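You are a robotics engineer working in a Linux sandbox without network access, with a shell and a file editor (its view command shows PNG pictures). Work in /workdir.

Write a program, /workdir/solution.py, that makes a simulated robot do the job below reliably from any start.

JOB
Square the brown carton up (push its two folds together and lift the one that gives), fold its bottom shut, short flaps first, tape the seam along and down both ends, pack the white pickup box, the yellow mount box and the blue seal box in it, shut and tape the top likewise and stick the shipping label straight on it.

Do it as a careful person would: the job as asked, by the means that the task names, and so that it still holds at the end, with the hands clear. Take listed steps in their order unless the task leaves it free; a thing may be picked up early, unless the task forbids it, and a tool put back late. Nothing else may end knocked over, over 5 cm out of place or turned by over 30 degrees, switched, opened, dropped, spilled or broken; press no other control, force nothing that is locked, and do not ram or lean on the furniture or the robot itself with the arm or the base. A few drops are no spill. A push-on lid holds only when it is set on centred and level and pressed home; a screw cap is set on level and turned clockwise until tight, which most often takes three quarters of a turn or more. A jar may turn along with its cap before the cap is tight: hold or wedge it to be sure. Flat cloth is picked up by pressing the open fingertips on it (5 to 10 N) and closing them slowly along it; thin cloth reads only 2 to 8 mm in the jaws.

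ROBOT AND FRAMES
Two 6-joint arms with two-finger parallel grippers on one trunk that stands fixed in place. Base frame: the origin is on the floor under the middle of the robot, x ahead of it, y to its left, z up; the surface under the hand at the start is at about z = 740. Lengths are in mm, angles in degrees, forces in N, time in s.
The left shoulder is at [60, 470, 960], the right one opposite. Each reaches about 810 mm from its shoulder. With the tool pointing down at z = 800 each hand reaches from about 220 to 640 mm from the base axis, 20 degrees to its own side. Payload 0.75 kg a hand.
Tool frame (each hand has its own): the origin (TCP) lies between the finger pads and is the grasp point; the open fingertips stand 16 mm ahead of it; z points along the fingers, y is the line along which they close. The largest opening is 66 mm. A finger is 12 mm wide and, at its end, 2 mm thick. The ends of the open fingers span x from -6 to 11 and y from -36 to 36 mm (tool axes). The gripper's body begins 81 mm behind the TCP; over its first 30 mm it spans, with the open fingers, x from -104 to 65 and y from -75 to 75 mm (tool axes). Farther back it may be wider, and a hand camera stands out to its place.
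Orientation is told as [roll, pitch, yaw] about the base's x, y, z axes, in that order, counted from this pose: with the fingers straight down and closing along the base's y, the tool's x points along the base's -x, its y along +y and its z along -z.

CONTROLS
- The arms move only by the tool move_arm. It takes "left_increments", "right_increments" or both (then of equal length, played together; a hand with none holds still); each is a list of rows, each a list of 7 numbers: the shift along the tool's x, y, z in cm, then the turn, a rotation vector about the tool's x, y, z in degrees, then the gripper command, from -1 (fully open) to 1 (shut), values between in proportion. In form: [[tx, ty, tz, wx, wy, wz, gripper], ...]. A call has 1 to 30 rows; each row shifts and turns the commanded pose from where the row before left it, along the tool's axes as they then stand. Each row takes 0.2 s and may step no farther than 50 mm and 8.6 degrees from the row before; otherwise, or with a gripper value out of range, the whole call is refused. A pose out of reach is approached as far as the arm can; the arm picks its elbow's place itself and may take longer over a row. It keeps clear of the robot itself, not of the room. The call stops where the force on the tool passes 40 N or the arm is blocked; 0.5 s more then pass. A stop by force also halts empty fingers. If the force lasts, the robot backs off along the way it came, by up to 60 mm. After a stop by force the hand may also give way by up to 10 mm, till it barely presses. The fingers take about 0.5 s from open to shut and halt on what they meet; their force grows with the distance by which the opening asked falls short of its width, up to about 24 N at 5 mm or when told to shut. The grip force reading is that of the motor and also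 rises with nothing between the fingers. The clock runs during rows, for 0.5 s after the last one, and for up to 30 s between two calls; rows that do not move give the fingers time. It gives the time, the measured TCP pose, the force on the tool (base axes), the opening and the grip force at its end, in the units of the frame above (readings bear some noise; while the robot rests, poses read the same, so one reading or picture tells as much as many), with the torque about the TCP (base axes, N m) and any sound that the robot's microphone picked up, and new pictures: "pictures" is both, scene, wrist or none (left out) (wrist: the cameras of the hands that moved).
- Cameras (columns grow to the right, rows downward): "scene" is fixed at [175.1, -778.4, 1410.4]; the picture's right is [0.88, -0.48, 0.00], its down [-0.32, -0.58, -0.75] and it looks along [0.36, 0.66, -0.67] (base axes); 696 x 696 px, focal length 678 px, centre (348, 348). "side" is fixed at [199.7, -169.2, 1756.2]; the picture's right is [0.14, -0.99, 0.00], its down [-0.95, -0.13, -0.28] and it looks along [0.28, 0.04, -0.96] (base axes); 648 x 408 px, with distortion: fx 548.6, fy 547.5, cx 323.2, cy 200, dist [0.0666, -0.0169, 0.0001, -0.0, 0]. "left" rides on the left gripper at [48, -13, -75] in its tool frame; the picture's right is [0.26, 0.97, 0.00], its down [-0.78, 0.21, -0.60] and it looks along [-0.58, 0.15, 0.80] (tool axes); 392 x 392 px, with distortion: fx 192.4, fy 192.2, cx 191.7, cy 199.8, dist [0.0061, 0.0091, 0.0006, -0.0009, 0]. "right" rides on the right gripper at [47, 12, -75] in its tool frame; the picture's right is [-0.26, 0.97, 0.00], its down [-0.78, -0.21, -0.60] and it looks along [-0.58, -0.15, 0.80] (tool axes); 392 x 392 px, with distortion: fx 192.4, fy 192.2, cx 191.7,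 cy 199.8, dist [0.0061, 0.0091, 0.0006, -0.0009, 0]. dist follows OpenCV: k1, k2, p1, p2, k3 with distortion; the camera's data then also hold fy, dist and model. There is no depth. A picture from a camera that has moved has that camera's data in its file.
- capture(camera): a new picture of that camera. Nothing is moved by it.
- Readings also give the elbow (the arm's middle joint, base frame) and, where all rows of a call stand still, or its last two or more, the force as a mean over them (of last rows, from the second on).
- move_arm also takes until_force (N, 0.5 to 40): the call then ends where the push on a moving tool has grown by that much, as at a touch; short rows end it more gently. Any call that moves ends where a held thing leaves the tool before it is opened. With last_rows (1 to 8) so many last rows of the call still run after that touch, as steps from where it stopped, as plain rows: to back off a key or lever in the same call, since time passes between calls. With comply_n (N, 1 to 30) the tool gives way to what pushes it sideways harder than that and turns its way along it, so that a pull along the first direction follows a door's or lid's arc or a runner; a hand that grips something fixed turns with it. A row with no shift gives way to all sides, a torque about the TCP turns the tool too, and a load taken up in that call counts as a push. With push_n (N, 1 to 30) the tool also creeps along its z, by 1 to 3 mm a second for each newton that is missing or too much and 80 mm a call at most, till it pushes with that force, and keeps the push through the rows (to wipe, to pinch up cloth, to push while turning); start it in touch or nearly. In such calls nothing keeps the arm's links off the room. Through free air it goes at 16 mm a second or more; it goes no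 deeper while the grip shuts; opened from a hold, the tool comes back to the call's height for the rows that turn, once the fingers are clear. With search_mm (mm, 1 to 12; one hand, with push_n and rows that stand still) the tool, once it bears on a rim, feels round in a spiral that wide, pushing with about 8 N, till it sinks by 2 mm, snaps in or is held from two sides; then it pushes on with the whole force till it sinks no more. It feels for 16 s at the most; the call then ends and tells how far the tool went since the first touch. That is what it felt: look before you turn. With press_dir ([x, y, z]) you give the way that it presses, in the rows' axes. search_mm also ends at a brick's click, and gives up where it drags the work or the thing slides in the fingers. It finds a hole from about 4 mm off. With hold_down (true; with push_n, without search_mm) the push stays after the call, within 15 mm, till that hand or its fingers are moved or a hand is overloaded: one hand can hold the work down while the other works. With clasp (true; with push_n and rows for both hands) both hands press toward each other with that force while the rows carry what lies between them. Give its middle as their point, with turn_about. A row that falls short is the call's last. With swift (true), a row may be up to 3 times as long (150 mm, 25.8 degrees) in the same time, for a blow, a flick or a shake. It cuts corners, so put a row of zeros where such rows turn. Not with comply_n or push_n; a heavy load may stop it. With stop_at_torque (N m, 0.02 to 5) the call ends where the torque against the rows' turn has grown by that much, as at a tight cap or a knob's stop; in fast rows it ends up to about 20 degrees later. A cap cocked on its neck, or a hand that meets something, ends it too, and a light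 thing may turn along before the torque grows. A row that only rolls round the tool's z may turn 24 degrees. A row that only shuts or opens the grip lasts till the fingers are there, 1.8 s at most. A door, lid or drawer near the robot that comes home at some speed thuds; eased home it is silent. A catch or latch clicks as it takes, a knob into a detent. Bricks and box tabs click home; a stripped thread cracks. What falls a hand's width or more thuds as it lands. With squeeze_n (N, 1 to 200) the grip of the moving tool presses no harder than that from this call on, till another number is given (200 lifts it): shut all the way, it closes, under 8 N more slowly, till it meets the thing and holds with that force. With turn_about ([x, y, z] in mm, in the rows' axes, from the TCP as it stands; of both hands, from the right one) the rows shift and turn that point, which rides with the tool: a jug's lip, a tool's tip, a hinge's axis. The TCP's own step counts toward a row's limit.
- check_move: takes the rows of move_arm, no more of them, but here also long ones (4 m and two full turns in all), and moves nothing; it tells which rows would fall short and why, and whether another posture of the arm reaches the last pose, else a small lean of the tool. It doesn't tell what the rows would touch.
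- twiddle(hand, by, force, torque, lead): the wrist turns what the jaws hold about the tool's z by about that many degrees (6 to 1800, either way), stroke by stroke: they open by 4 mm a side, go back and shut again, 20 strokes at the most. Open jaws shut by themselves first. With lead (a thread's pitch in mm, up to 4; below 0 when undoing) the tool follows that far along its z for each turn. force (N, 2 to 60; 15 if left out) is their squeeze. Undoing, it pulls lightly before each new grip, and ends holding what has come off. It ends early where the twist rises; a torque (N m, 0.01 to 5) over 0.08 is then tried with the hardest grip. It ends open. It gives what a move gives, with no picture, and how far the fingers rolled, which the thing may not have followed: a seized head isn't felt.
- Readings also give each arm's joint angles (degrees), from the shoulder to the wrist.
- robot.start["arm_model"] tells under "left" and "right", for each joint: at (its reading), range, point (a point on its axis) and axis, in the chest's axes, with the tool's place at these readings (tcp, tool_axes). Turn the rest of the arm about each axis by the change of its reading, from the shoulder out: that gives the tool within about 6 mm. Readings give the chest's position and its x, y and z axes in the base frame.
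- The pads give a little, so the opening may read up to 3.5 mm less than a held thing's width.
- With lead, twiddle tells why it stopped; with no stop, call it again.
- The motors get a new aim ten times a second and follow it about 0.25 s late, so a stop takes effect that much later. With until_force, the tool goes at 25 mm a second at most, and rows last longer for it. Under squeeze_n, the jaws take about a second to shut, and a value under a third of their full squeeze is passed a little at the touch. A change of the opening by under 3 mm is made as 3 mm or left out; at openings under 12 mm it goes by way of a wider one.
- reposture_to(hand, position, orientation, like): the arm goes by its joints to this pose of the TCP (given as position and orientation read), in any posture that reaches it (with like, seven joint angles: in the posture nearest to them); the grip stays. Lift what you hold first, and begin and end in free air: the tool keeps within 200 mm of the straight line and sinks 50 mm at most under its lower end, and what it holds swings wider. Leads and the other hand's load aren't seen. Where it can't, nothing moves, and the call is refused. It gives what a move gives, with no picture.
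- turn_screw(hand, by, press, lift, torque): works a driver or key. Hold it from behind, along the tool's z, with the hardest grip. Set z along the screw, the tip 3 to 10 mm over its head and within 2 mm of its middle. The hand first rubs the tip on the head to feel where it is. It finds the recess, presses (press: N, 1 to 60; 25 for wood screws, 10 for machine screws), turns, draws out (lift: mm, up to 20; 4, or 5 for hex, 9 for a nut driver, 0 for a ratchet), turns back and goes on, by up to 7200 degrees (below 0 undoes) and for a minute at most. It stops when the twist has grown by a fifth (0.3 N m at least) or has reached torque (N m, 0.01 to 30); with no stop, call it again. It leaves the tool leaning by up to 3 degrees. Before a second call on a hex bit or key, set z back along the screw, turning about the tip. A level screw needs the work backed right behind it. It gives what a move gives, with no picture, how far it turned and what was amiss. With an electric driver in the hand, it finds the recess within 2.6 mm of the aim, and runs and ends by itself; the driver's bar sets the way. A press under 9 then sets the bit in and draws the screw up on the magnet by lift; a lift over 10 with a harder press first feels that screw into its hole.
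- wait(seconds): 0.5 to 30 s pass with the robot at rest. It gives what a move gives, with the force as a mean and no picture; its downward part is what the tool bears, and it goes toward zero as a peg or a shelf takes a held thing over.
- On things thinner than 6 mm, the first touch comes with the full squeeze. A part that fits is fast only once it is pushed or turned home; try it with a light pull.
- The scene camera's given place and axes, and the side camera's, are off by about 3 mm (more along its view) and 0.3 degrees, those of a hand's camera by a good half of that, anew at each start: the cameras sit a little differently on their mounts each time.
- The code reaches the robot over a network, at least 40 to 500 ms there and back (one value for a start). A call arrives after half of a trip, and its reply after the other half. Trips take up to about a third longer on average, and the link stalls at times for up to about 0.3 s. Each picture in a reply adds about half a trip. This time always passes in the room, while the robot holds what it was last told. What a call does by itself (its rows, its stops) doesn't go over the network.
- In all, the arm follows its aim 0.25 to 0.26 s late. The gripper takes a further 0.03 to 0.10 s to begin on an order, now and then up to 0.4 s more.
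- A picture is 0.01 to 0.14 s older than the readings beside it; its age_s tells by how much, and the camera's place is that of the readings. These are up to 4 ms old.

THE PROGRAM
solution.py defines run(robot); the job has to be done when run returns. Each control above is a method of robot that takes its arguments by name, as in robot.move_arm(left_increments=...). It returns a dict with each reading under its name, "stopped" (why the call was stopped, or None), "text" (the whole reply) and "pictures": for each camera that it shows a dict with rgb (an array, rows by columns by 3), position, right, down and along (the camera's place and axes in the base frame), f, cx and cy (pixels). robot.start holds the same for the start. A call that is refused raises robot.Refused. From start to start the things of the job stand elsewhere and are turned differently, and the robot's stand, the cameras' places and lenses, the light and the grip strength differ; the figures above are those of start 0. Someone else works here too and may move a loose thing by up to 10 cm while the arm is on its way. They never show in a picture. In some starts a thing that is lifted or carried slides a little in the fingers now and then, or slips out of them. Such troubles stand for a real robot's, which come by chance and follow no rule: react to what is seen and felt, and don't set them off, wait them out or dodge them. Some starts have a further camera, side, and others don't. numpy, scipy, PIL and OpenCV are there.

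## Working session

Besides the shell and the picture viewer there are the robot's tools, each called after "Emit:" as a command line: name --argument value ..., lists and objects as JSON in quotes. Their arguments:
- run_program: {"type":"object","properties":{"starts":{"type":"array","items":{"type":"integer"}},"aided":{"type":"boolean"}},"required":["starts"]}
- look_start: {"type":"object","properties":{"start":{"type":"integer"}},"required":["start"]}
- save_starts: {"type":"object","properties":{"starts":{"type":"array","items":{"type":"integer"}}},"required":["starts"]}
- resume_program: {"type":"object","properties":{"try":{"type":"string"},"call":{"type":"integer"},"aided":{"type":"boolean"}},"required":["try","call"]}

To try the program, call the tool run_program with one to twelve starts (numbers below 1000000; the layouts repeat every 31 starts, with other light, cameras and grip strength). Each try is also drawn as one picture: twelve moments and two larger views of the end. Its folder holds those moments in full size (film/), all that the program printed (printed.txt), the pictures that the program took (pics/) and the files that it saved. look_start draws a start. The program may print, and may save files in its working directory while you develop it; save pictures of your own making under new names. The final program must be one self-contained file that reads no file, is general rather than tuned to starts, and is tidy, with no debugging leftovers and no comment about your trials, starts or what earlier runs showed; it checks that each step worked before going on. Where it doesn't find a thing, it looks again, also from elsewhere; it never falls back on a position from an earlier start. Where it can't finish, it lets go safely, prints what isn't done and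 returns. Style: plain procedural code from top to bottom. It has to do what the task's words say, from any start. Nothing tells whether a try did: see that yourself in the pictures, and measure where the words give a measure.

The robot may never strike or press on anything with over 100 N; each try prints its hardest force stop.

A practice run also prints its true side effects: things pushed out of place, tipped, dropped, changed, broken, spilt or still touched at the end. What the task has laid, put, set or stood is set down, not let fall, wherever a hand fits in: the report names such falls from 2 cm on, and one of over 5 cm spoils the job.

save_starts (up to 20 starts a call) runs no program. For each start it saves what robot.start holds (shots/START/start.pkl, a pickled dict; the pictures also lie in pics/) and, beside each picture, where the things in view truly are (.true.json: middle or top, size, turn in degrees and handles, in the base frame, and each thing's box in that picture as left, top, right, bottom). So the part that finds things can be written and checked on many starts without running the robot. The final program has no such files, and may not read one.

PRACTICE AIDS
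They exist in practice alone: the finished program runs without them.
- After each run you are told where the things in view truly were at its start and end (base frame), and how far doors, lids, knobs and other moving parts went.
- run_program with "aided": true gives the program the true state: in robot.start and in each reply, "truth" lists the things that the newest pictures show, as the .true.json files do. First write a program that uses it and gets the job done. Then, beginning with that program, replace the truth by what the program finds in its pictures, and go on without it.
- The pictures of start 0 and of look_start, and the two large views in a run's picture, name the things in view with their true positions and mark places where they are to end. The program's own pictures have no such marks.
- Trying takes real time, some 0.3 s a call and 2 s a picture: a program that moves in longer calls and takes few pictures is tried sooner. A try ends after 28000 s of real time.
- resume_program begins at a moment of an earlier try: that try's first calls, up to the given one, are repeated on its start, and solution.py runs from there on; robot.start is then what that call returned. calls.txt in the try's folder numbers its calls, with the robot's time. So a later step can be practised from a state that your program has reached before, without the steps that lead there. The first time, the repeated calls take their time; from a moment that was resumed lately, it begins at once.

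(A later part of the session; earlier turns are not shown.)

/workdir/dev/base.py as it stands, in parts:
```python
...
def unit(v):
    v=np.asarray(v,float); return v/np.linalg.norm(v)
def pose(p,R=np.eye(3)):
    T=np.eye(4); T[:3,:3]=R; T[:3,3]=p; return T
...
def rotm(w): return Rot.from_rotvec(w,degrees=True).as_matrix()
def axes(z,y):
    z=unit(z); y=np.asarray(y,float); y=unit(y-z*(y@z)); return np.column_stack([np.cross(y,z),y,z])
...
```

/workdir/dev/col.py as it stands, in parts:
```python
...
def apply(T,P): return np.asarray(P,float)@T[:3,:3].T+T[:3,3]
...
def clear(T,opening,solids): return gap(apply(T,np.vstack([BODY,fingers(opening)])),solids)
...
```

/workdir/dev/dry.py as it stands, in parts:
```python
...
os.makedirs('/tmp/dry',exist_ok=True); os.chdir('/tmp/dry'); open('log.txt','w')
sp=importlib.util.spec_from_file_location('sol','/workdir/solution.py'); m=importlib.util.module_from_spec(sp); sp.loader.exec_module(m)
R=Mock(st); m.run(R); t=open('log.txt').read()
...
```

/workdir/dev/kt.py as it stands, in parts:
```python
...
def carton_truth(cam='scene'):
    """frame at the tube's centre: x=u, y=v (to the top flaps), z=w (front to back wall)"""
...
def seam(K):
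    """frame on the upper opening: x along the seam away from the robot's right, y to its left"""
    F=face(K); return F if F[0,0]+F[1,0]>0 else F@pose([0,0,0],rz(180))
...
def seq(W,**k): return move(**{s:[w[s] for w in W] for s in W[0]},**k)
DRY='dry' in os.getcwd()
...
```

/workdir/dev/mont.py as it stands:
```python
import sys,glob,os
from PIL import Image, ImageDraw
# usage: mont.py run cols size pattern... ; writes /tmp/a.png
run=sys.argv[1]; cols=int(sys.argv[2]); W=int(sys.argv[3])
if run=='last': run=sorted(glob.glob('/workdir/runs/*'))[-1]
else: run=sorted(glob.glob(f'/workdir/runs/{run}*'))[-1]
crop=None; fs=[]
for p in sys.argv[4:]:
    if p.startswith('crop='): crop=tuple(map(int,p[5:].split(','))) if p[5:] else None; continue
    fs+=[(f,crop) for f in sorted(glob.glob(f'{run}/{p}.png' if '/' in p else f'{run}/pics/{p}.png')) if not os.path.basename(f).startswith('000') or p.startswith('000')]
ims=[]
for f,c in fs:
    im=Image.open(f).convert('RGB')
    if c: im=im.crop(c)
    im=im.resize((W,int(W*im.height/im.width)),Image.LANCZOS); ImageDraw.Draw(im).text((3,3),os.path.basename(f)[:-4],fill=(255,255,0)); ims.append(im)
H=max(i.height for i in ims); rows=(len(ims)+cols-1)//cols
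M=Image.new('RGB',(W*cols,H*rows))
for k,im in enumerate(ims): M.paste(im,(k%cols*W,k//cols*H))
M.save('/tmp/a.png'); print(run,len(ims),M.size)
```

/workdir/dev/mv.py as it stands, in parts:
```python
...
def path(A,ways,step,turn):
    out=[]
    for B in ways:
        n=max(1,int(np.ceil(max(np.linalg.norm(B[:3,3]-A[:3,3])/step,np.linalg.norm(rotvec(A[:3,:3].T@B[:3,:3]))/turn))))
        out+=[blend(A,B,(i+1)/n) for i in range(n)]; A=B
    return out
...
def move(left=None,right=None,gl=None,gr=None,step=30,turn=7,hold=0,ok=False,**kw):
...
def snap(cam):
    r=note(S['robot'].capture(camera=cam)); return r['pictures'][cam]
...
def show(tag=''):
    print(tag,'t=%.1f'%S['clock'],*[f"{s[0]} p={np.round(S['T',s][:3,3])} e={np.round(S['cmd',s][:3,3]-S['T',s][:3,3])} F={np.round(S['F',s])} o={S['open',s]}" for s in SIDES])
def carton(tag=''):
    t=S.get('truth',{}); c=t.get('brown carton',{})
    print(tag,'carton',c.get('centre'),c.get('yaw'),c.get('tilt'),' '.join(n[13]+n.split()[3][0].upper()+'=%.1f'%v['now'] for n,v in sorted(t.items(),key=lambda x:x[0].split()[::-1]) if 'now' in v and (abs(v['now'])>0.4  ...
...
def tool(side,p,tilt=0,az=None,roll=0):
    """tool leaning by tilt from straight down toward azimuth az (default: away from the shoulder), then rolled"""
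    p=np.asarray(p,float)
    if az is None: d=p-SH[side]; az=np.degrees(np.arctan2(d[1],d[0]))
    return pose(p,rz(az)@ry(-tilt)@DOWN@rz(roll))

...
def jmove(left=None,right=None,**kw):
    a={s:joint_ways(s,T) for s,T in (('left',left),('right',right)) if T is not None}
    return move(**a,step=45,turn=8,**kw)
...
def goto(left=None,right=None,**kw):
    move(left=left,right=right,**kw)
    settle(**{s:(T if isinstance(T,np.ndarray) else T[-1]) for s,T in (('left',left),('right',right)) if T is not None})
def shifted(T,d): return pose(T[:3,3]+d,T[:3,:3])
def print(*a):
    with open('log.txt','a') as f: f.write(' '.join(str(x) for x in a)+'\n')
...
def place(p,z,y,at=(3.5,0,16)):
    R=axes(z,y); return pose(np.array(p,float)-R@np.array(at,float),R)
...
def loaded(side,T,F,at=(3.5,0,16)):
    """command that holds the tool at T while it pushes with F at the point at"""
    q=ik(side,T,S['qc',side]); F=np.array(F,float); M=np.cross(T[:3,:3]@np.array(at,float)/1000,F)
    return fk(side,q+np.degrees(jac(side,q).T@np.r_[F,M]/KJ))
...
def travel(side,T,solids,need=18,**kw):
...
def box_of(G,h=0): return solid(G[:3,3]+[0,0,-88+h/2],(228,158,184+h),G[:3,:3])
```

```bash
cd /workdir
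tail -6 runs/062_start10/calls.txt; cat > solution.py <<'E'
import sys; sys.path.insert(0,'/workdir/dev')
from tp import *
S['resume']='062'
@guard
def run(robot):
    def frame():
        if DRY: return pose([413,5,844.5],rz(88))
        K=carton_truth(); carton(); return seam(K)
    move(**{s:shifted(S['cmd',s],[0,-SG[s]*50,50]) for s in SIDES}); G=frame()
    def spl(a,off=0,N=0):
        W={}
        for s,sy in (('left',-1),('right',1)):
            t=np.radians(a); n=np.array([0,sy*np.cos(t),-np.sin(t)]); p=np.array([0,sy*75,0])+58*np.array([0,sy*np.sin(t),np.cos(t)])-(3+off)*n
            T=G@place(p,[SG[s]*np.sin(np.radians(25)),sy*.25,-np.cos(np.radians(25))],[0,SG[s],0]); W[s]=loaded(s,T,N*G[:3,:3]@n) if N else T
        return W
    W=spl(0,18)
    for s in SIDES: travel(s,shifted(W[s],[0,0,60]),[box_of(G,75)],**{'g'+s[0]:1})
    goto(**W,step=15); move(**spl(0),step=6); frame()
    seq([spl(a,0,min(7,a/2)) for a in (8,16,24,32,40)],step=8); show('splayed'); frame()
    seq([spl(20),spl(0,12)],step=10); move(**{s:shifted(T,[0,0,70]) for s,T in spl(0,12).items()}); G=frame()
    for s in SIDES: travel(s,tool(s,(330,-SG[s]*300,1000)),[box_of(G,75)],**{'g'+s[0]:-1})
    sol=[box_of(G,75)]
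    for s,name,c,yaw,size,x,sy,fwd,grip in (('right','white pickup box',(309,-508),-71,(110,40,34),-42,1,0,12),('left','yellow mount box',(366,218),34,(85,46,40),-42,-1,0,12),('left','blue seal box',(297,326),-35,(56,56,30),55,0,8,5)):
        g='g'+s[0]; e=-np.sign(x); best=None
        R=axes([-e*np.sin(np.radians(fwd)),sy*np.sin(np.radians(15)),-1*np.cos(np.radians(15))],[0,e,0])
        hold=pose([grip,0,16-13+size[2]/2],np.eye(3))
        low=max(apply(pose([0,0,0],R),(np.array(size)*(np.array([[i,j,k] for i in(-.5,.5) for j in(-.5,.5) for k in(-.5,.5)]))))[:,2])
        T=G@pose([x,sy*29,-104.5+7+low+5],R)@inv(hold)
        P=min((pose(np.array([*c,740+size[2]/2])+BIAS,rz(yaw+k)@DOWN)@inv(hold) for k in (0,180)),key=lambda P:abs(ik(s,P)[5]))
        travel(s,shifted(P,[0,0,70]),sol,**{g:-1}); goto(**{s:shifted(P,[0,0,28])}); goto(**{s:P},step=8); move(**{g:1},hold=3,squeeze_n=10); show('got')
        move(**{s:shifted(P,[0,0,60])},step=15); move(**{s:shifted(P,[0,0,230])})
        up=shifted(T,[0,0,195]); jmove(**{s:up}); goto(**{s:shifted(T,[0,0,90])},step=20); snap('scene'); goto(**{s:shifted(T,[0,0,30])},step=10); move(**{s:T},step=8); show('in'); frame()
        if not DRY: print(name,S['truth'].get(name))
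        move(**{g:1-(S['open',s]+10)/33 if not DRY else 0},hold=2); move(**{s:shifted(T,[0,0,25])-pose(R@[0,0,0],np.zeros((3,3)))*0},step=8); move(**{s:shifted(T,[0,0,190])},step=20); G=frame()
        if not DRY: snap(s); b=S['truth'].get(name); print(name,b and (apply(inv(G),np.array(b['centre'])+BIAS),b['yaw'],b['tilt']))
        travel(s,tool(s,(330,-SG[s]*300,1000)),sol,**{g:-1})
E
python dev/dry.py 062 370.0; cat /tmp/dry/log.txt
```

```text
273 367.6 s move_arm
274 367.6 s capture
275 370.0 s move_arm
276 370.1 s capture
277 372.3 s move_arm
278 372.3 s capture
line [17] platform 213 arms 1 gun 999
line [18] platform 185 arms -0 gun 999
line [18] platform 189 arms 2 gun 999
line [18] platform 168 arms 1 gun 999
line [19] platform 107 arms 2 gun 999
line [20] platform 115 arms 0 gun 999
line [20] platform 189 arms 0 gun 999
line [21] platform 203 arms 2 gun 999
DRY ERROR [('run', 32), ('jmove', 94), ('joint_ways', 90)] RuntimeError('right cannot reach [388. -24. 988.]')

splayed t=22.0 l p=[534.  21. 902.] e=[ 1.  2. -4.] F=[0 0 0] o=0.0 r p=[283.  10. 898.] e=[4. 2. 1.] F=[0 0 0] o=0.0
travel: tight 3
got t=43.0 l p=[ 329.  300. 1002.] e=[ 1.  0. -2.] F=[0 0 0] o=66.0 r p=[ 311. -516.  777.] e=[2. 2. 0.] F=[0 0 0] o=0.0
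ERROR [('run', 32), ('jmove', 94), ('joint_ways', 90)] RuntimeError('right cannot reach [388. -24. 988.]')
```

```bash
cd /workdir; cat >> dev/kt.py <<'E'
def eased(side,T,room=8):
    """T, leant toward the shoulder about the fingertips as far as the reach needs it"""
    p=apply(T,[0,0,16]); d=unit((p-SH[side])*[1,1,0])
    for a in range(0,60,4):
        E=pose(p,rotm(np.cross(d,[0,0,1.])*a))@pose(-p)@T
        if np.linalg.norm(apply(E,[0,0,-HAND])-SH[side])<605-room: return E
    return T
E
python - <<'E'
s=open('/workdir/solution.py').read()
s=s.replace("[SG[s]*np.sin(np.radians(25)),sy*.25,-np.cos(np.radians(25))],[0,SG[s],0])","[SG[s]*np.sin(np.radians(30)),sy*.2,-np.cos(np.radians(30))],[0,-SG[s],0])")
s=s.replace("(110,40,34),-42,1,0,12)","(110,40,34),-42,-1,0,12)").replace("(85,46,40),-42,-1,0,12)","(85,46,40),-48,1,8,5)")
s=s.replace("up=shifted(T,[0,0,195]); jmove(**{s:up}); goto(**{s:shifted(T,[0,0,90])}","up=eased(s,shifted(T,[0,0,195])); jmove(**{s:up}); goto(**{s:eased(s,shifted(T,[0,0,90]))}")
s=s.replace("shifted(T,[0,0,25])-pose(R@[0,0,0],np.zeros((3,3)))*0},step=8); move(**{s:shifted(T,[0,0,190])},step=20)","shifted(T,[0,0,25])},step=8); move(**{s:[eased(s,shifted(T,[0,0,90])),up]},step=20)")
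s=s.replace("        P=min((","        FS=[(inv(G@pose([0,y*75,0],rx(-y*20))@pose([0,y*1.75,37.5])),np.array([107,1.75,37.5])) for y in (1,-1)]+[(inv(G@pose([x_*111.75,0,-14])),np.array([1.75,75,86])) for x_ in (1,-1)]+[(inv(G@pose([0,y*76.75,-50])),np.array([110,1.75,50])) for y in (1,-1)]\n        print(name,'gap',[round(clear(shifted(T,[0,0,h]),size[1]+10,FS)) for h in (0,20,40,60,90)],ik(s,T),apply(inv(G)@T,[0,0,16]))\n        P=min((")
open('/workdir/solution.py','w').write(s)
E
python dev/dry.py 062 370.0; cat /tmp/dry/log.txt
```

```text
line [17] platform 211 arms 13 gun 999
line [18] platform 182 arms 13 gun 999
line [18] platform 185 arms 15 gun 999
line [18] platform 166 arms 14 gun 999
line [20] platform 113 arms 13 gun 999
line [20] platform 187 arms 13 gun 999
line [21] platform 203 arms 22 gun 999
DRY ERROR [('run', 34), ('goto', 104), ('move', 54)] RuntimeError('left cannot reach [389. -33. 853.] None')

splayed t=13.6 l p=[535.  29. 898.] e=[ 1.  2. -4.] F=[0 0 0] o=0.0 r p=[282.   2. 893.] e=[4. 2. 1.] F=[0 0 0] o=0.0
white pickup box gap [8, 14, 17, 18, 30] [ 54.   51.9  60.1 -14.3  60.3 -27.7] [-30. -28. -67.]
got t=39.4 l p=[ 329.  300. 1002.] e=[ 1.  0. -2.] F=[0 0 0] o=66.0 r p=[ 311. -516.  777.] e=[2. 2. 0.] F=[0 0 0] o=0.0
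in t=57.6 l p=[ 329.  300. 1002.] e=[ 1.  0. -2.] F=[0 0 0] o=66.0 r p=[433. -27. 793.] e=[3. 1. 0.] F=[0 0 0] o=0.0
yellow mount box gap [9, 12, 15, 20, 32] None [-42.1  27.2 -55.5]
got t=77.4 l p=[368. 224. 783.] e=[-0.  1. -3.] F=[0 0 0] o=0.0 r p=[ 327. -301. 1000.] e=[3. 1. 0.] F=[0 0 0] o=66.0
ERROR [('run', 34), ('goto', 104), ('move', 54)] RuntimeError('left cannot reach [389. -33. 853.] None')
```

```bash
cd /workdir; sed -i 's/(110,40,34),-42,-1,0,12)/(110,40,34),-44,1,0,12)/; s/(85,46,40),-48,1,8,5)/(85,46,40),-50,-1,8,8)/; s/np.radians(30)),sy\*.2,-np.cos(np.radians(30))/np.radians(37)),sy*.1,-np.cos(np.radians(37))/' solution.py; sed -i "s/R=axes(\[-e\*np.sin(np.radians(fwd)),sy\*np.sin(np.radians(15)),-1\*np.cos(np.radians(15))\]/R=axes([-e*np.sin(np.radians(fwd)),sy*np.sin(np.radians(15)),-1]/" solution.py; python dev/dry.py 062 370.0; cat /tmp/dry/log.txt
```

```text
DRY ok 139 s
splayed t=13.4 l p=[537.  30. 896.] e=[ 1.  2. -4.] F=[0 0 0] o=0.0 r p=[280.   0. 892.] e=[3. 2. 1.] F=[0 0 0] o=0.0
white pickup box gap [8, 15, 16, 16, 30] [ 49.5  60.2  43.5  11.3  85.6 -40.3] [-32.   28.  -67.2]
got t=38.8 l p=[ 329.  300. 1002.] e=[ 1.  0. -2.] F=[0 0 0] o=66.0 r p=[ 311. -516.  777.] e=[2. 2. 0.] F=[0 0 0] o=0.0
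in t=57.2 l p=[ 329.  300. 1002.] e=[ 1.  0. -2.] F=[0 0 0] o=66.0 r p=[385. -28. 792.] e=[3. 2. 1.] F=[0 0 0] o=0.0
yellow mount box gap [9, 12, 15, 20, 32] [ 55.6  58.1  45.9  -7.9  61.4 147.5] [-41.1 -27.3 -56.2]
got t=77.2 l p=[371. 226. 783.] e=[-0.  1. -3.] F=[0 0 0] o=0.0 r p=[ 327. -301. 1000.] e=[3. 1. 0.] F=[0 0 0] o=66.0
in t=92.4 l p=[434. -36. 807.] e=[ 1.  2. -4.] F=[0 0 0] o=0.0 r p=[ 327. -301. 1000.] e=[3. 1. 0.] F=[0 0 0] o=66.0
blue seal box gap [6, 10, 10, 13, 39] [ 51.5  56.2  51.5  -5.2  78.4 -39.1] [ 49.8   0.  -72.5]
got t=113.6 l p=[299. 327. 773.] e=[-1.  1. -2.] F=[0 0 0] o=0.0 r p=[ 327. -301. 1000.] e=[3. 1. 0.] F=[0 0 0] o=66.0
in t=129.2 l p=[414.  51. 791.] e=[ 1.  2. -3.] F=[0 0 0] o=0.0 r p=[ 327. -301. 1000.] e=[3. 1. 0.] F=[0 0 0] o=66.0
```

Emit:
resume_program --try "062_start10" --call 276 --aided true

```text
start 10: the program ran to its end; ended at 480 s after 69 calls; force stops 1, the hardest at 53 N; side effects: pack seal is still touched; picture: runs/067_start10/film.png
truly, at the start (base frame, mm): white pickup box middle [309.0, -508.0, 757.0], turned -71.0 degrees; brown carton inside top [344.0, -109.0, 818.0], turned -87.0 degrees; yellow mount box middle [366.0, 218.0, 760.0], turned 34.0 degrees; blue seal box middle [341.0, 96.0, 755.0], turned -35.0 degrees; shipping label middle [568.0, -398.0, 815.0], turned -95.0 degrees; brown carton left bottom flap middle [302.0, -76.0, 748.0], turned to 0.0 degrees (shut 90.0, open 0.0); brown carton left wall middle [387.0, -72.0, 748.0], turned to 2.0 degrees (shut 90.0, open 0.0); brown carton front bottom flap middle [300.0, -111.0, 742.0], turned to 0.0 degrees (shut 90.0, open 0.0); brown carton left top flap middle [471.0, -67.0, 748.0], turned to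 0.0 degrees (shut 90.0, open 0.0); brown carton front top flap middle [477.0, -102.0, 742.0], turned to 0.0 degrees (shut 90.0, open 0.0); brown carton back wall middle [396.0, -256.0, 751.0], turned to 178.0 degrees (shut 90.0, open 0.0); brown carton back bottom flap middle [307.0, -261.0, 751.0], turned to 0.0 degrees (shut 90.0, open 0.0); brown carton back top flap middle [484.0, -252.0, 751.0], turned to 0.0 degrees (shut 90.0, open 0.0); label feeder middle [594.0, -400.0, 777.0], turned -95.0 degrees; red tape gun middle [549.0, 230.0, 769.0], turned -78.0 degrees
truly, at the end (base frame, mm): brown carton middle [482.0, -6.0, 792.0], turned -95.0 degrees; white pickup box middle [368.0, -39.0, 764.0], turned 83.0 degrees; brown carton inside top [406.0, 1.0, 748.0], turned -95.0 degrees; yellow mount box middle [435.0, -58.0, 767.0], turned 86.0 degrees; blue seal box middle [297.0, 323.0, 760.0], turned -36.0 degrees; shipping label middle [568.0, -398.0, 815.0], turned -95.0 degrees; brown carton left wall middle [416.0, 110.0, 792.0], turned to 87.6 degrees (shut 90.0, open 0.0); brown carton right top flap middle [395.0, -112.0, 877.0], turned to 1.3 degrees (shut 90.0, open 0.0); brown carton left top flap middle [416.0, 109.0, 877.0], turned to 0.7 degrees (shut 90.0, open 0.0); brown carton left bottom flap middle [414.0, 72.0, 746.0], turned to 89.9 degrees (shut 90.0, open 0.0); red tape gun middle [550.0, 225.0, 769.0], turned -77.0 degrees; brown carton right wall middle [395.0, -113.0, 792.0], turned to 87.6 degrees (shut 90.0, open 0.0); brown carton back wall middle [329.0, 3.0, 792.0], turned to 92.4 degrees (shut 90.0, open 0.0); brown carton back bottom flap middle [367.0, -1.0, 742.0], turned to 90.2 degrees (shut 90.0, open 0.0); brown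 carton back top flap middle [321.0, 3.0, 880.0], turned to -11.7 degrees (shut 90.0, open 0.0); brown carton front bottom flap middle [444.0, -2.0, 742.0], turned to 90.2 degrees (shut 90.0, open 0.0)
truly, parts that move: brown carton left bottom flap turns from 90 (shut) to 0 (open) degrees: 0 at the start, 0 to 90 on the way, 89.9 at the end; brown carton left wall turns from 90 (shut) to 0 (open) degrees: 2 at the start, 2 to 87.6 on the way, 87.6 at the end; brown carton front bottom flap turns from 90 (shut) to 0 (open) degrees: 0 at the start, 0 to 90.3 on the way, 90.2 at the end; brown carton left top flap turns from 90 (shut) to 0 (open) degrees: 0 at the start, 0 to 1.3 on the way, 0.7 at the end; brown carton front top flap turns from 90 (shut) to 0 (open) degrees: 0 at the start, -42.4 to 1.2 on the way, -20 at the end; brown carton back wall turns from 90 (shut) to 0 (open) degrees: 178 at the start, 92.4 to 178 on the way, 92.4 at the end; brown carton back bottom flap turns from 90 (shut) to 0 (open) degrees: 0 at the start, 0 to 90.3 on the way, 90.2 at the end; brown carton back top flap turns from 90 (shut) to 0 (open) degrees: 0 at the start, -29.1 to 0.7 on the way, -11.7 at the end
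```

```bash
cd /workdir; cat runs/067_start10/log.txt | cut -c1-230; python dev/mont.py last 5 310 crop=280,160,620,500 '*scene' crop= '*left' '*right'
```

```text
K [413.    5.4 792.3] u [-0.04, -1.0, -0.0] v [0.0, -0.0, 1.0] res 0.5 theta 87.6
 carton [492.0, 2.0, 792.0] -92.0 90 bB=90.3 lB=90.0 rB=90.0 bT=-1.4 fT=0.8 lT=0.7 rT=1.3 lW=87.6 rW=87.6 back [338.0, 2.0, 792.0]
K [411.    1.9 792.3] u [-0.08, -1.0, 0.0] v [0.0, 0.0, 1.0] res 0.5 theta 87.6
 carton [490.0, -5.0, 792.0] -95.0 90 bB=90.3 fB=90.3 lB=90.0 rB=90.0 bT=-4.7 fT=-3.7 lT=0.7 rT=1.3 lW=87.6 rW=87.6 back [336.0, 2.0, 792.0]
splayed t=382.8 l p=[515.   6. 900.] e=[22. 26. -9.] F=[-16.   9.   4.] o=0.0 r p=[312.  -4. 896.] e=[-28.   7.  -5.] F=[14. 10.  4.] o=0.0
K [405.    2.4 792.3] u [-0.11, -0.99, 0.0] v [0.0, 0.0, 1.0] res 0.5 theta 87.6
 carton [484.0, -6.0, 792.0] -96.0 90 bB=90.2 fB=90.2 rB=89.9 bT=-29.1 fT=-42.4 lT=0.7 rT=1.3 lW=87.6 rW=87.6 back [330.0, 4.0, 792.0]
K [403.5   1.9 792.3] u [-0.1, -1.0, 0.0] v [0.0, 0.0, 1.0] res 0.5 theta 87.6
 carton [482.0, -6.0, 792.0] -95.0 90 bB=90.2 fB=90.2 lB=89.9 rB=89.9 bT=-11.7 fT=-20.0 lT=0.7 rT=1.3 lW=87.6 rW=87.6 back [329.0, 3.0, 792.0]
white pickup box gap [8, 15, 16, 16, 30] [ 50.1  56.9  50.3  12.1  81.3 -37.2] [-32.   28.  -67.2]
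got t=407.9 l p=[ 332.  299. 1000.] e=[-2.  1.  0.] F=[ 4. -3. -2.] o=65.9 r p=[ 310. -515.  775.] e=[-2. -3. -2.] F=[ 1. -0.  3.] o=39.3
in t=427.9 l p=[ 331.  299. 1001.] e=[-1.  1. -1.] F=[ 2. -2.  0.] o=65.9 r p=[378. -27. 795.] e=[-1. -1. -4.] F=[2. 3. 3.] o=39.3
K [403.5   1.9 792.3] u [-0.1, -1.0, 0.0] v [0.0, 0.0, 1.0] res 0.5 theta 87.6
 carton [482.0, -6.0, 792.0] -95.0 90 bB=90.2 fB=90.2 lB=89.9 rB=89.9 bT=-11.7 fT=-20.0 lT=0.7 rT=1.3 lW=87.6 rW=87.6 back [329.0, 3.0, 792.0]
white pickup box {'name': 'white pickup box', 'centre': [372.0, -40.0, 774.0], 'size': [110.0, 40.0, 34.0], 'yaw': 83.0, 'tilt': 14, 'foot_top_z': [751.0, 798.0]}
K [403.5   1.9 792.3] u [-0.1, -1.0, 0.0] v [0.0, 0.0, 1.0] res 0.5 theta 87.6
 carton [482.0, -6.0, 792.0] -95.0 90 bB=90.2 fB=90.2 lB=89.9 rB=89.9 bT=-11.7 fT=-20.0 lT=0.7 rT=1.3 lW=87.6 rW=87.6 back [329.0, 3.0, 792.0]
white pickup box (array([-40.9,  33.7, -78.8]), 83.0, 0)
yellow mount box gap [9, 12, 15, 20, 32] [ 56.5  56.8  48.7  -7.3  59.5 144.9] [-41.1 -27.3 -56.2]
got t=447.7 l p=[372. 224. 783.] e=[-2.  2. -4.] F=[ 4. -3.  4.] o=45.4 r p=[ 329. -299.  998.] e=[ 1. -1.  2.] F=[5. 4. 0.] o=65.9
in t=461.6 l p=[423. -38. 802.] e=[-0. -1. -0.] F=[-5.  8.  2.] o=45.4 r p=[ 329. -300.  999.] e=[1. 0. 1.] F=[ 3.  2. -0.] o=65.9
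K [403.5   1.9 792.4] u [-0.1, -1.0, -0.0] v [0.0, -0.0, 1.0] res 0.5 theta 87.6
 carton [482.0, -6.0, 792.0] -95.0 90 bB=90.2 fB=90.2 lB=89.9 rB=89.9 bT=-11.7 fT=-20.0 rT=1.3 lW=87.6 rW=87.6 back [329.0, 3.0, 792.0]
yellow mount box {'name': 'yellow mount box', 'centre': [432.0, -56.0, 778.0], 'size': [85.0, 46.0, 40.0], 'yaw': 85.0, 'tilt': 15, 'foot_top_z': [751.0, 805.0]}
K [403.5   1.9 792.3] u [-0.1, -1.0, 0.0] v [-0.0, 0.0, 1.0] res 0.4 theta 87.6
 carton [482.0, -6.0, 792.0] -95.0 90 bB=90.2 fB=90.2 rB=89.9 bT=-11.7 fT=-20.0 lT=0.7 rT=1.3 lW=87.6 rW=87.6 back [329.0, 3.0, 792.0]
yellow mount box (array([-53.4, -34.8, -75.8]), 86.0, 0)
blue seal box gap [6, 10, 10, 13, 39] [ 52.4  55.7  53.   -5.5  77.2 -41.6] [ 49.8  -0.  -72.5]
STOP stopped in row 1 (left hand): the force on the tool passed its limit at 53 N (the readings are from after the 
halt t=479.6 l p=[300. 319. 784.] e=[0. 0. 0.] F=[-4.  0.  6.] o=65.9 r p=[ 329. -300.  999.] e=[1. 0. 1.] F=[3. 3. 3.] o=65.9
/workdir/runs/067_start10 14 (1550, 930)
```

View /tmp/a.png

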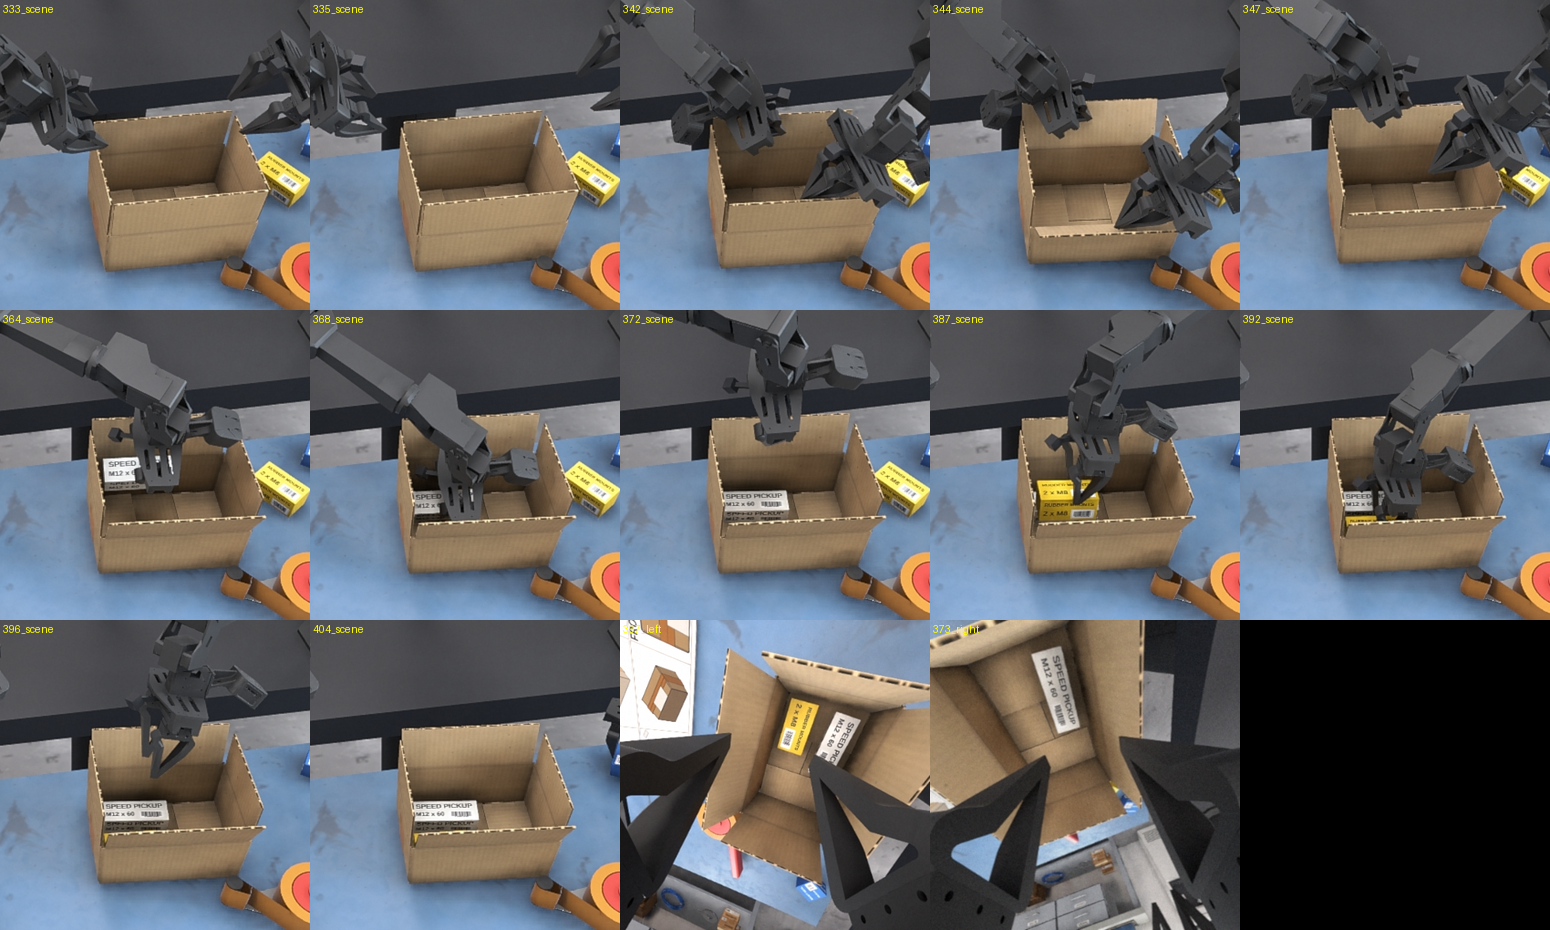

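```bash
cd /workdir
for n in 031 033 034 039 045 046 048 050; do echo "#### $n"; tail -n +3 runs/${n}_start10/solution.py | grep -v '^@guard\|^def run'; done
```

```text
#### 031
S['resume']='030'
        yaw=-86.6; C=pose([382.2,2.85,740],rz(yaw)); W=lambda u,v,z:(C@[u,v,z,1])[:3]; U=C[:3,0]
        (tl,rl,al,dl),(tr,rr,ar,dr)=((50,90,(3.5,-2,16),3),(46,0,(9.5,0,16),8.5))
        L=lambda u,z:tip('left',W(u-dl,0,z),tl,yaw,rl,at=al)
        R=lambda u,z:tip('right',W(u+dr,0,z),tr,yaw+180,rr,at=ar)
        loc=lambda s,a:np.round((inv(C)@[*tipat(s,a),1])[:3],1)
        for a,F in ((14,16),(22,11),(32,7),(45,4),(60,3),(75,2),(88,2),(97,2)):
            r=move(left=loaded('left',L(0,-3),U*F),right=loaded('right',R(220+150*np.cos(np.radians(a)),150*np.sin(np.radians(a))-4),-U*F),step=6,pictures='scene',ok=True)
            print(a,loc('left',al),loc('right',ar),S['F','left'].round(),S['F','right'].round()); carton()
        move(right=shifted(S['cmd','right'],U*45),step=5,pictures='scene',ok=True); carton('released')
        wait(5); snap('scene'); carton('5 s')
        wait(20); snap('scene'); carton('25 s')
#### 033
S['resume']='032'
        yaw=-86.6; C=pose([382.2,2.85,740],rz(yaw)); W=lambda u,v,z:(C@[u,v,z,1])[:3]; U=C[:3,0]; Z=np.array([0,0,1.])
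        L=lambda u,z:tip('left',W(u-3,0,z),50,yaw,90,at=(3.5,-2,16))
        cu=lambda a:(226+150*np.cos(np.radians(a)),7+150*np.sin(np.radians(a)))
        def R(a,tilt=18,du=-58,dz=0,F=(0,0,0)):
            u,z=cu(a); T=tip('right',W(u+du,0,z+dz),tilt,yaw+180,90); T=shifted(T,-np.sign(T[:3,1]@-U)*T[:3,1]*34)
            return loaded('right',T,F)
        jmove(right=R(38,dz=60,du=-45),gr=-1); move(right=R(38,dz=8,du=-45),step=8,pictures='scene'); carton('fork')
        move(right=[R(a,dz=6,F=-U*3) for a in range(40,91,10)],step=8,pictures='scene'); carton('90')
        move(right=R(92,F=-U*3-Z*10),step=8,pictures='scene'); carton('pressed'); show()
        move(left=[L(-30,15),L(-120,200)],step=20,pictures='scene'); carton('left away'); jmove(left=tool('left',(300,330,1000)))
        for a,t in ((110,18),(130,14),(150,8),(165,3),(178,0)):
            move(right=R(a,t,du=-58+(a-90)*0.2,F=-U*2-Z*8),step=8,pictures='scene'); carton(a)
        wait(1)
        move(right=[R(a,t,du=-40,dz=dz) for a,t,dz in ((165,0,3),(150,0,5),(130,0,8),(110,0,12),(90,0,25))],step=8,pictures='scene'); carton('released')
        move(right=shifted(S['cmd','right'],[0,-50,60])); wait(5); snap('scene'); carton('5 s')
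#### 034
S['resume']='033'
        yaw=-86.6; C=pose([382.2,2.85,740],rz(yaw)); W=lambda u,v,z:(C@[u,v,z,1])[:3]; U=C[:3,0]; Z=np.array([0,0,1.])
        cu=lambda a:(226+150*np.cos(np.radians(a)),7+150*np.sin(np.radians(a)))
        def R(a,tilt=18,du=-58,dz=0,F=(0,0,0)):
            u,z=cu(a); T=tip('right',W(u+du,0,z+dz),tilt,yaw+180,90); T=shifted(T,-np.sign(T[:3,1]@-U)*T[:3,1]*34)
            return loaded('right',T,F)
        move(right=[R(a,t,du=-50,dz=dz) for a,t,dz in ((130,14,0),(110,18,4),(90,18,8),(70,18,15),(55,18,25))],step=8,pictures='scene',ok=True); carton('released')
        move(right=shifted(S['cmd','right'],[0,-50,90])); wait(5); snap('scene'); carton('5 s')
        wait(25); snap('scene'); carton('30 s')
#### 039
S['resume']='034'
    K=carton_truth(); tl=45
    P=lambda K,back=0,tl=tl:{s:flap_pinch(s,K,tl,back,w=-5,deep=15) for s in SIDES}
    jmove(**{s:shifted(T,[0,0,90]) for s,T in P(K,75).items()},gl=-0.1,gr=-0.1); move(**P(K,75)); goto(**P(K,35)); show('near'); carton_truth(); carton()
    goto(**P(K),step=12); show('in'); move(gl=1,gr=1,hold=3,squeeze_n=10); show('pinch'); K1=carton_truth(); carton()
    G=pose([375,0,740+125.5],rz(-90)@rx(-90)); E=G@pose([0,125.5,-78.5])
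    back=lambda a:E@pose([0,0,0],rx(a))@inv(E)@G
    def at(t):
        M=blend(K,back(25),t); R=M[:3,:3]; p=M[:3,3]; p[2]=740-(R@[0,125.5,-78.5])[2]+min(15,60*t); return pose(p,R)
    W=[P(at(t)) for t in np.linspace(0,1,13)[1:]]
    move(**{s:[w[s] for w in W] for s in SIDES},step=20,turn=8); show('up'); carton_truth(); carton()
    move(**P(back(25)),step=8); show('edge'); carton_truth(); carton()
    move(gl=1,gr=1,hold=2,squeeze_n=3); show('loose'); carton_truth(); carton()
    for a in (16,8,0):
        move(**P(shifted(back(a),[0,0,-4]),0,tl+25-a),step=8); show(a); carton_truth(); carton()
    move(gl=0,gr=0,hold=2,squeeze_n=200); move(**{s:shifted(T,[-10,0,40]) for s,T in P(G,0,tl+40).items()}); carton_truth(); carton()
#### 045
S['resume']='039'
    K=carton_truth() if 'dry' not in os.getcwd() else pose([374,1.4,866.3],rz(-91.5)@rx(-90)); F=face(K)
    P=lambda a,rho=0,yi=24,N=0,o=66,**k:{s:loaded(s,F@straddle(a,rho,yi,o,tilt=48,s=SG[s],sy=1,**k),[0,0,-N],at=(15,SG[s]*40,-20)) for s in SIDES}
    seq=lambda W,**k:move(**{s:[w[s] for w in W] for s in SIDES},**k)
    def look(t): show(t); K=carton_truth(); carton(); return K
    move(**{s:shifted(S['cmd',s],[-10,0,25]) for s in SIDES})
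    jmove(**{s:shifted(T,[0,0,50]) for s,T in P(0,0,-34,off=25).items()},gl=-1,gr=-1); goto(**P(0,0,-34,off=15,r=58)); show('near')
    seq([P(a,0,-34,r=58) for a in range(0,21,10)],step=12); look('short')
    seq([P(a,0,-34,r=55) for a in range(30,111,10)],step=12); look('short')
    seq([P(a,0,-34,r=55) for a in (90,60,40)]+[{s:shifted(T,[0,0,50]) for s,T in P(40,0,-34).items()}]); K=look('up')
    if 'dry' not in os.getcwd(): F=face(K)
    seq([{s:shifted(T,[0,0,50]) for s,T in P(40).items()}]); goto(**P(35))
    seq([P(a) for a in range(40,111,10)],step=12); look('again')
    for w in ((15,24,12),(30,24,12),(45,22,12),(60,20,12),(72,18,12),(85,16,12)):
        seq([P(110,*w)],step=10); look(w)
    move(**{s:[T,T@pose([0,0,-25]),T@pose([0,0,-75])] for s,T in P(100,80,20).items()},step=15); look('out')
#### 046
S['resume']='045'
    K=carton_truth() if 'dry' not in os.getcwd() else pose([381,4.4,866.3],rz(-87)@rx(-90)); F=face(K)
    P=lambda a,rho=0,yi=24,N=0,o=66,**k:{s:loaded(s,F@straddle(a,rho,yi,o,tilt=48,s=SG[s],sy=1,**k),[0,0,-N],at=(15,SG[s]*40,-20)) for s in SIDES}
    seq=lambda W,**k:move(**{s:[w[s] for w in W] for s in SIDES},**k)
    def look(t): show(t); K=carton_truth(); carton(); print([(S['qc',s]-S['q',s]) for s in SIDES]); return K
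    for w in ((15,26,10),(30,26,10),(45,22,10),(60,20,10),(70,18,10),(78,15,10)):
        seq([P(110,*w)],step=10,turn=2.5,ok=True); look(w)
    move(**{s:[T,T@pose([0,0,-25]),T@pose([0,0,-75])] for s,T in P(100,75,20).items()},step=15); look('out')
#### 048
S['resume']='046'
    K=carton_truth() if not DRY else pose([365,4.9,866.3],rz(-90)@rx(-90)); G=seam(K)
    move(**{s:shifted(S['cmd',s],[0,-SG[s]*60,60]) for s in SIDES}); jmove(right=tool('right',(330,-330,1050)))
    P=lambda G,z=0:G@place((-35,76.7,55+z),(-.1,-.1,-1),(0,-1,0),at=PAD)
    jmove(left=P(G,55),gl=0); goto(left=P(G,35)); move(left=P(G),step=12); move(gl=1,hold=3,squeeze_n=15)
    H=pose([385,-5,G[2,3]],rz(45))
    move(left=[P(blend(G,H,t),6) for t in np.linspace(0,1,10)]+[P(H,-4)],turn=4,step=12); K=look('turned'); G=seam(K) if not DRY else H
    def R(a,off=0,N=0):
        r=long_point(-1,25,a,55,off); return loaded('right',fork(G,r[0]+27,r[1]-19,r[2]),G[:3,:3]@[0,N*np.cos(np.radians(a)),-N*np.sin(np.radians(a))])
    jmove(right=shifted(R(25,25),[0,0,40]),gr=-1); goto(right=R(25,15)); look('near')
    move(right=[R(a,0,(a-25)/5) for a in range(25,56,10)],step=10,turn=3); look('half')
    move(right=[R(a,0,6) for a in (65,75,85)]+[R(90,0,13)],step=10,turn=3); look('down')
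    move(gl=0,hold=2,squeeze_n=200); move(left=P(G,50))
    def L(a,off=0,N=0): return loaded('left',G@tip('left',long_point(1,-25,a,50,off),52,-90,0),G[:3,:3]@[0,-N*np.cos(np.radians(a)),-N*np.sin(np.radians(a))])
    move(left=shifted(L(0,25),[0,0,50]),gl=1); goto(left=L(0,12)); look('near')
    move(left=[L(a,0,1+a/15) for a in range(0,46,15)],step=10,turn=3); look('half')
    move(left=[L(a,0,5) for a in (60,75)]+[L(90,0,12)],step=10,turn=3); K=look('down'); G=seam(K) if not DRY else H
    move(right=[fork(G,55,-39,8),fork(G,55,0,8)],step=8); look('over')
    move(right=loaded('right',fork(G,55,0,3.5),[0,0,-14]),step=8)
    move(left=G@tip('left',(-25,90,60),52,-90,0)); look('held')
    Gn=pose(np.array([549.,230,769])+BIAS,rz(-78)); T=Gn@pose([-52,-20,-7.],np.diag([1.,-1,-1]))
    move(left=shifted(S['cmd','left'],[0,80,40]),gl=-1); jmove(left=shifted(T,[0,0,200])); goto(left=shifted(T,[0,0,50])); goto(left=T,step=12)
    move(gl=1,hold=3); move(left=shifted(T,[0,0,60]),step=10)
    S['gun']=pose([0,0,0],ry(-38)@np.diag([1.,-1,-1]))@pose([52,20,0]); S['solids']=[solid(G[:3,3]-[0,0,88],(228,158,184),G[:3,:3]),PLATFORM]
    move(left=shifted(T,[-60,60,330]),step=20); look('gun')
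#### 050
S['resume']='048'
    H=pose([386,-8.5,916.8],rz(45)); K=carton_truth() if not DRY else None; G=seam(K) if not DRY else H
    def R(Ny,Nz):
        r=long_point(-1,25,90,55); return loaded('right',fork(G,r[0]+27,r[1]-19,r[2]),G[:3,:3]@[0,Ny,-Nz])
    def L(a,off=0,N=0,r=64): return loaded('left',G@tip('left',long_point(1,-15,a,r,off),52,-90,0),G[:3,:3]@[0,-N*np.cos(np.radians(a)),-N*np.sin(np.radians(a))])
    move(right=R(0,17)); goto(left=L(0,8))
    for a in (15,30,45,60):
        move(left=L(a,0,6),right=R(6*np.cos(np.radians(a)),17),step=7,turn=3); look('a%d'%a)
    move(left=[L(75,0,6,58),L(90,0,12,52)],right=R(0,13),step=8,turn=3); K=look('down'); G=seam(K) if not DRY else H
    move(right=[fork(G,55,-39,8),fork(G,55,0,8)],step=8); look('over')
    move(right=loaded('right',fork(G,55,0,3.5),[0,0,-14]),step=8)
    move(left=G@tip('left',(-25,90,60),52,-90,0)); look('held')
    Gn=pose(np.array([549.,230,769])+BIAS,rz(-78)); T=Gn@pose([-52,-20,-7.],np.diag([1.,-1,-1]))
    move(left=shifted(S['cmd','left'],[0,80,40]),gl=-1); jmove(left=shifted(T,[0,0,200])); goto(left=shifted(T,[0,0,50])); goto(left=T,step=12)
    move(gl=1,hold=3); move(left=shifted(T,[0,0,60]),step=10)
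    move(left=shifted(T,[-60,60,330]),step=20); look('gun')
    if not DRY: gun_in_tool()
```

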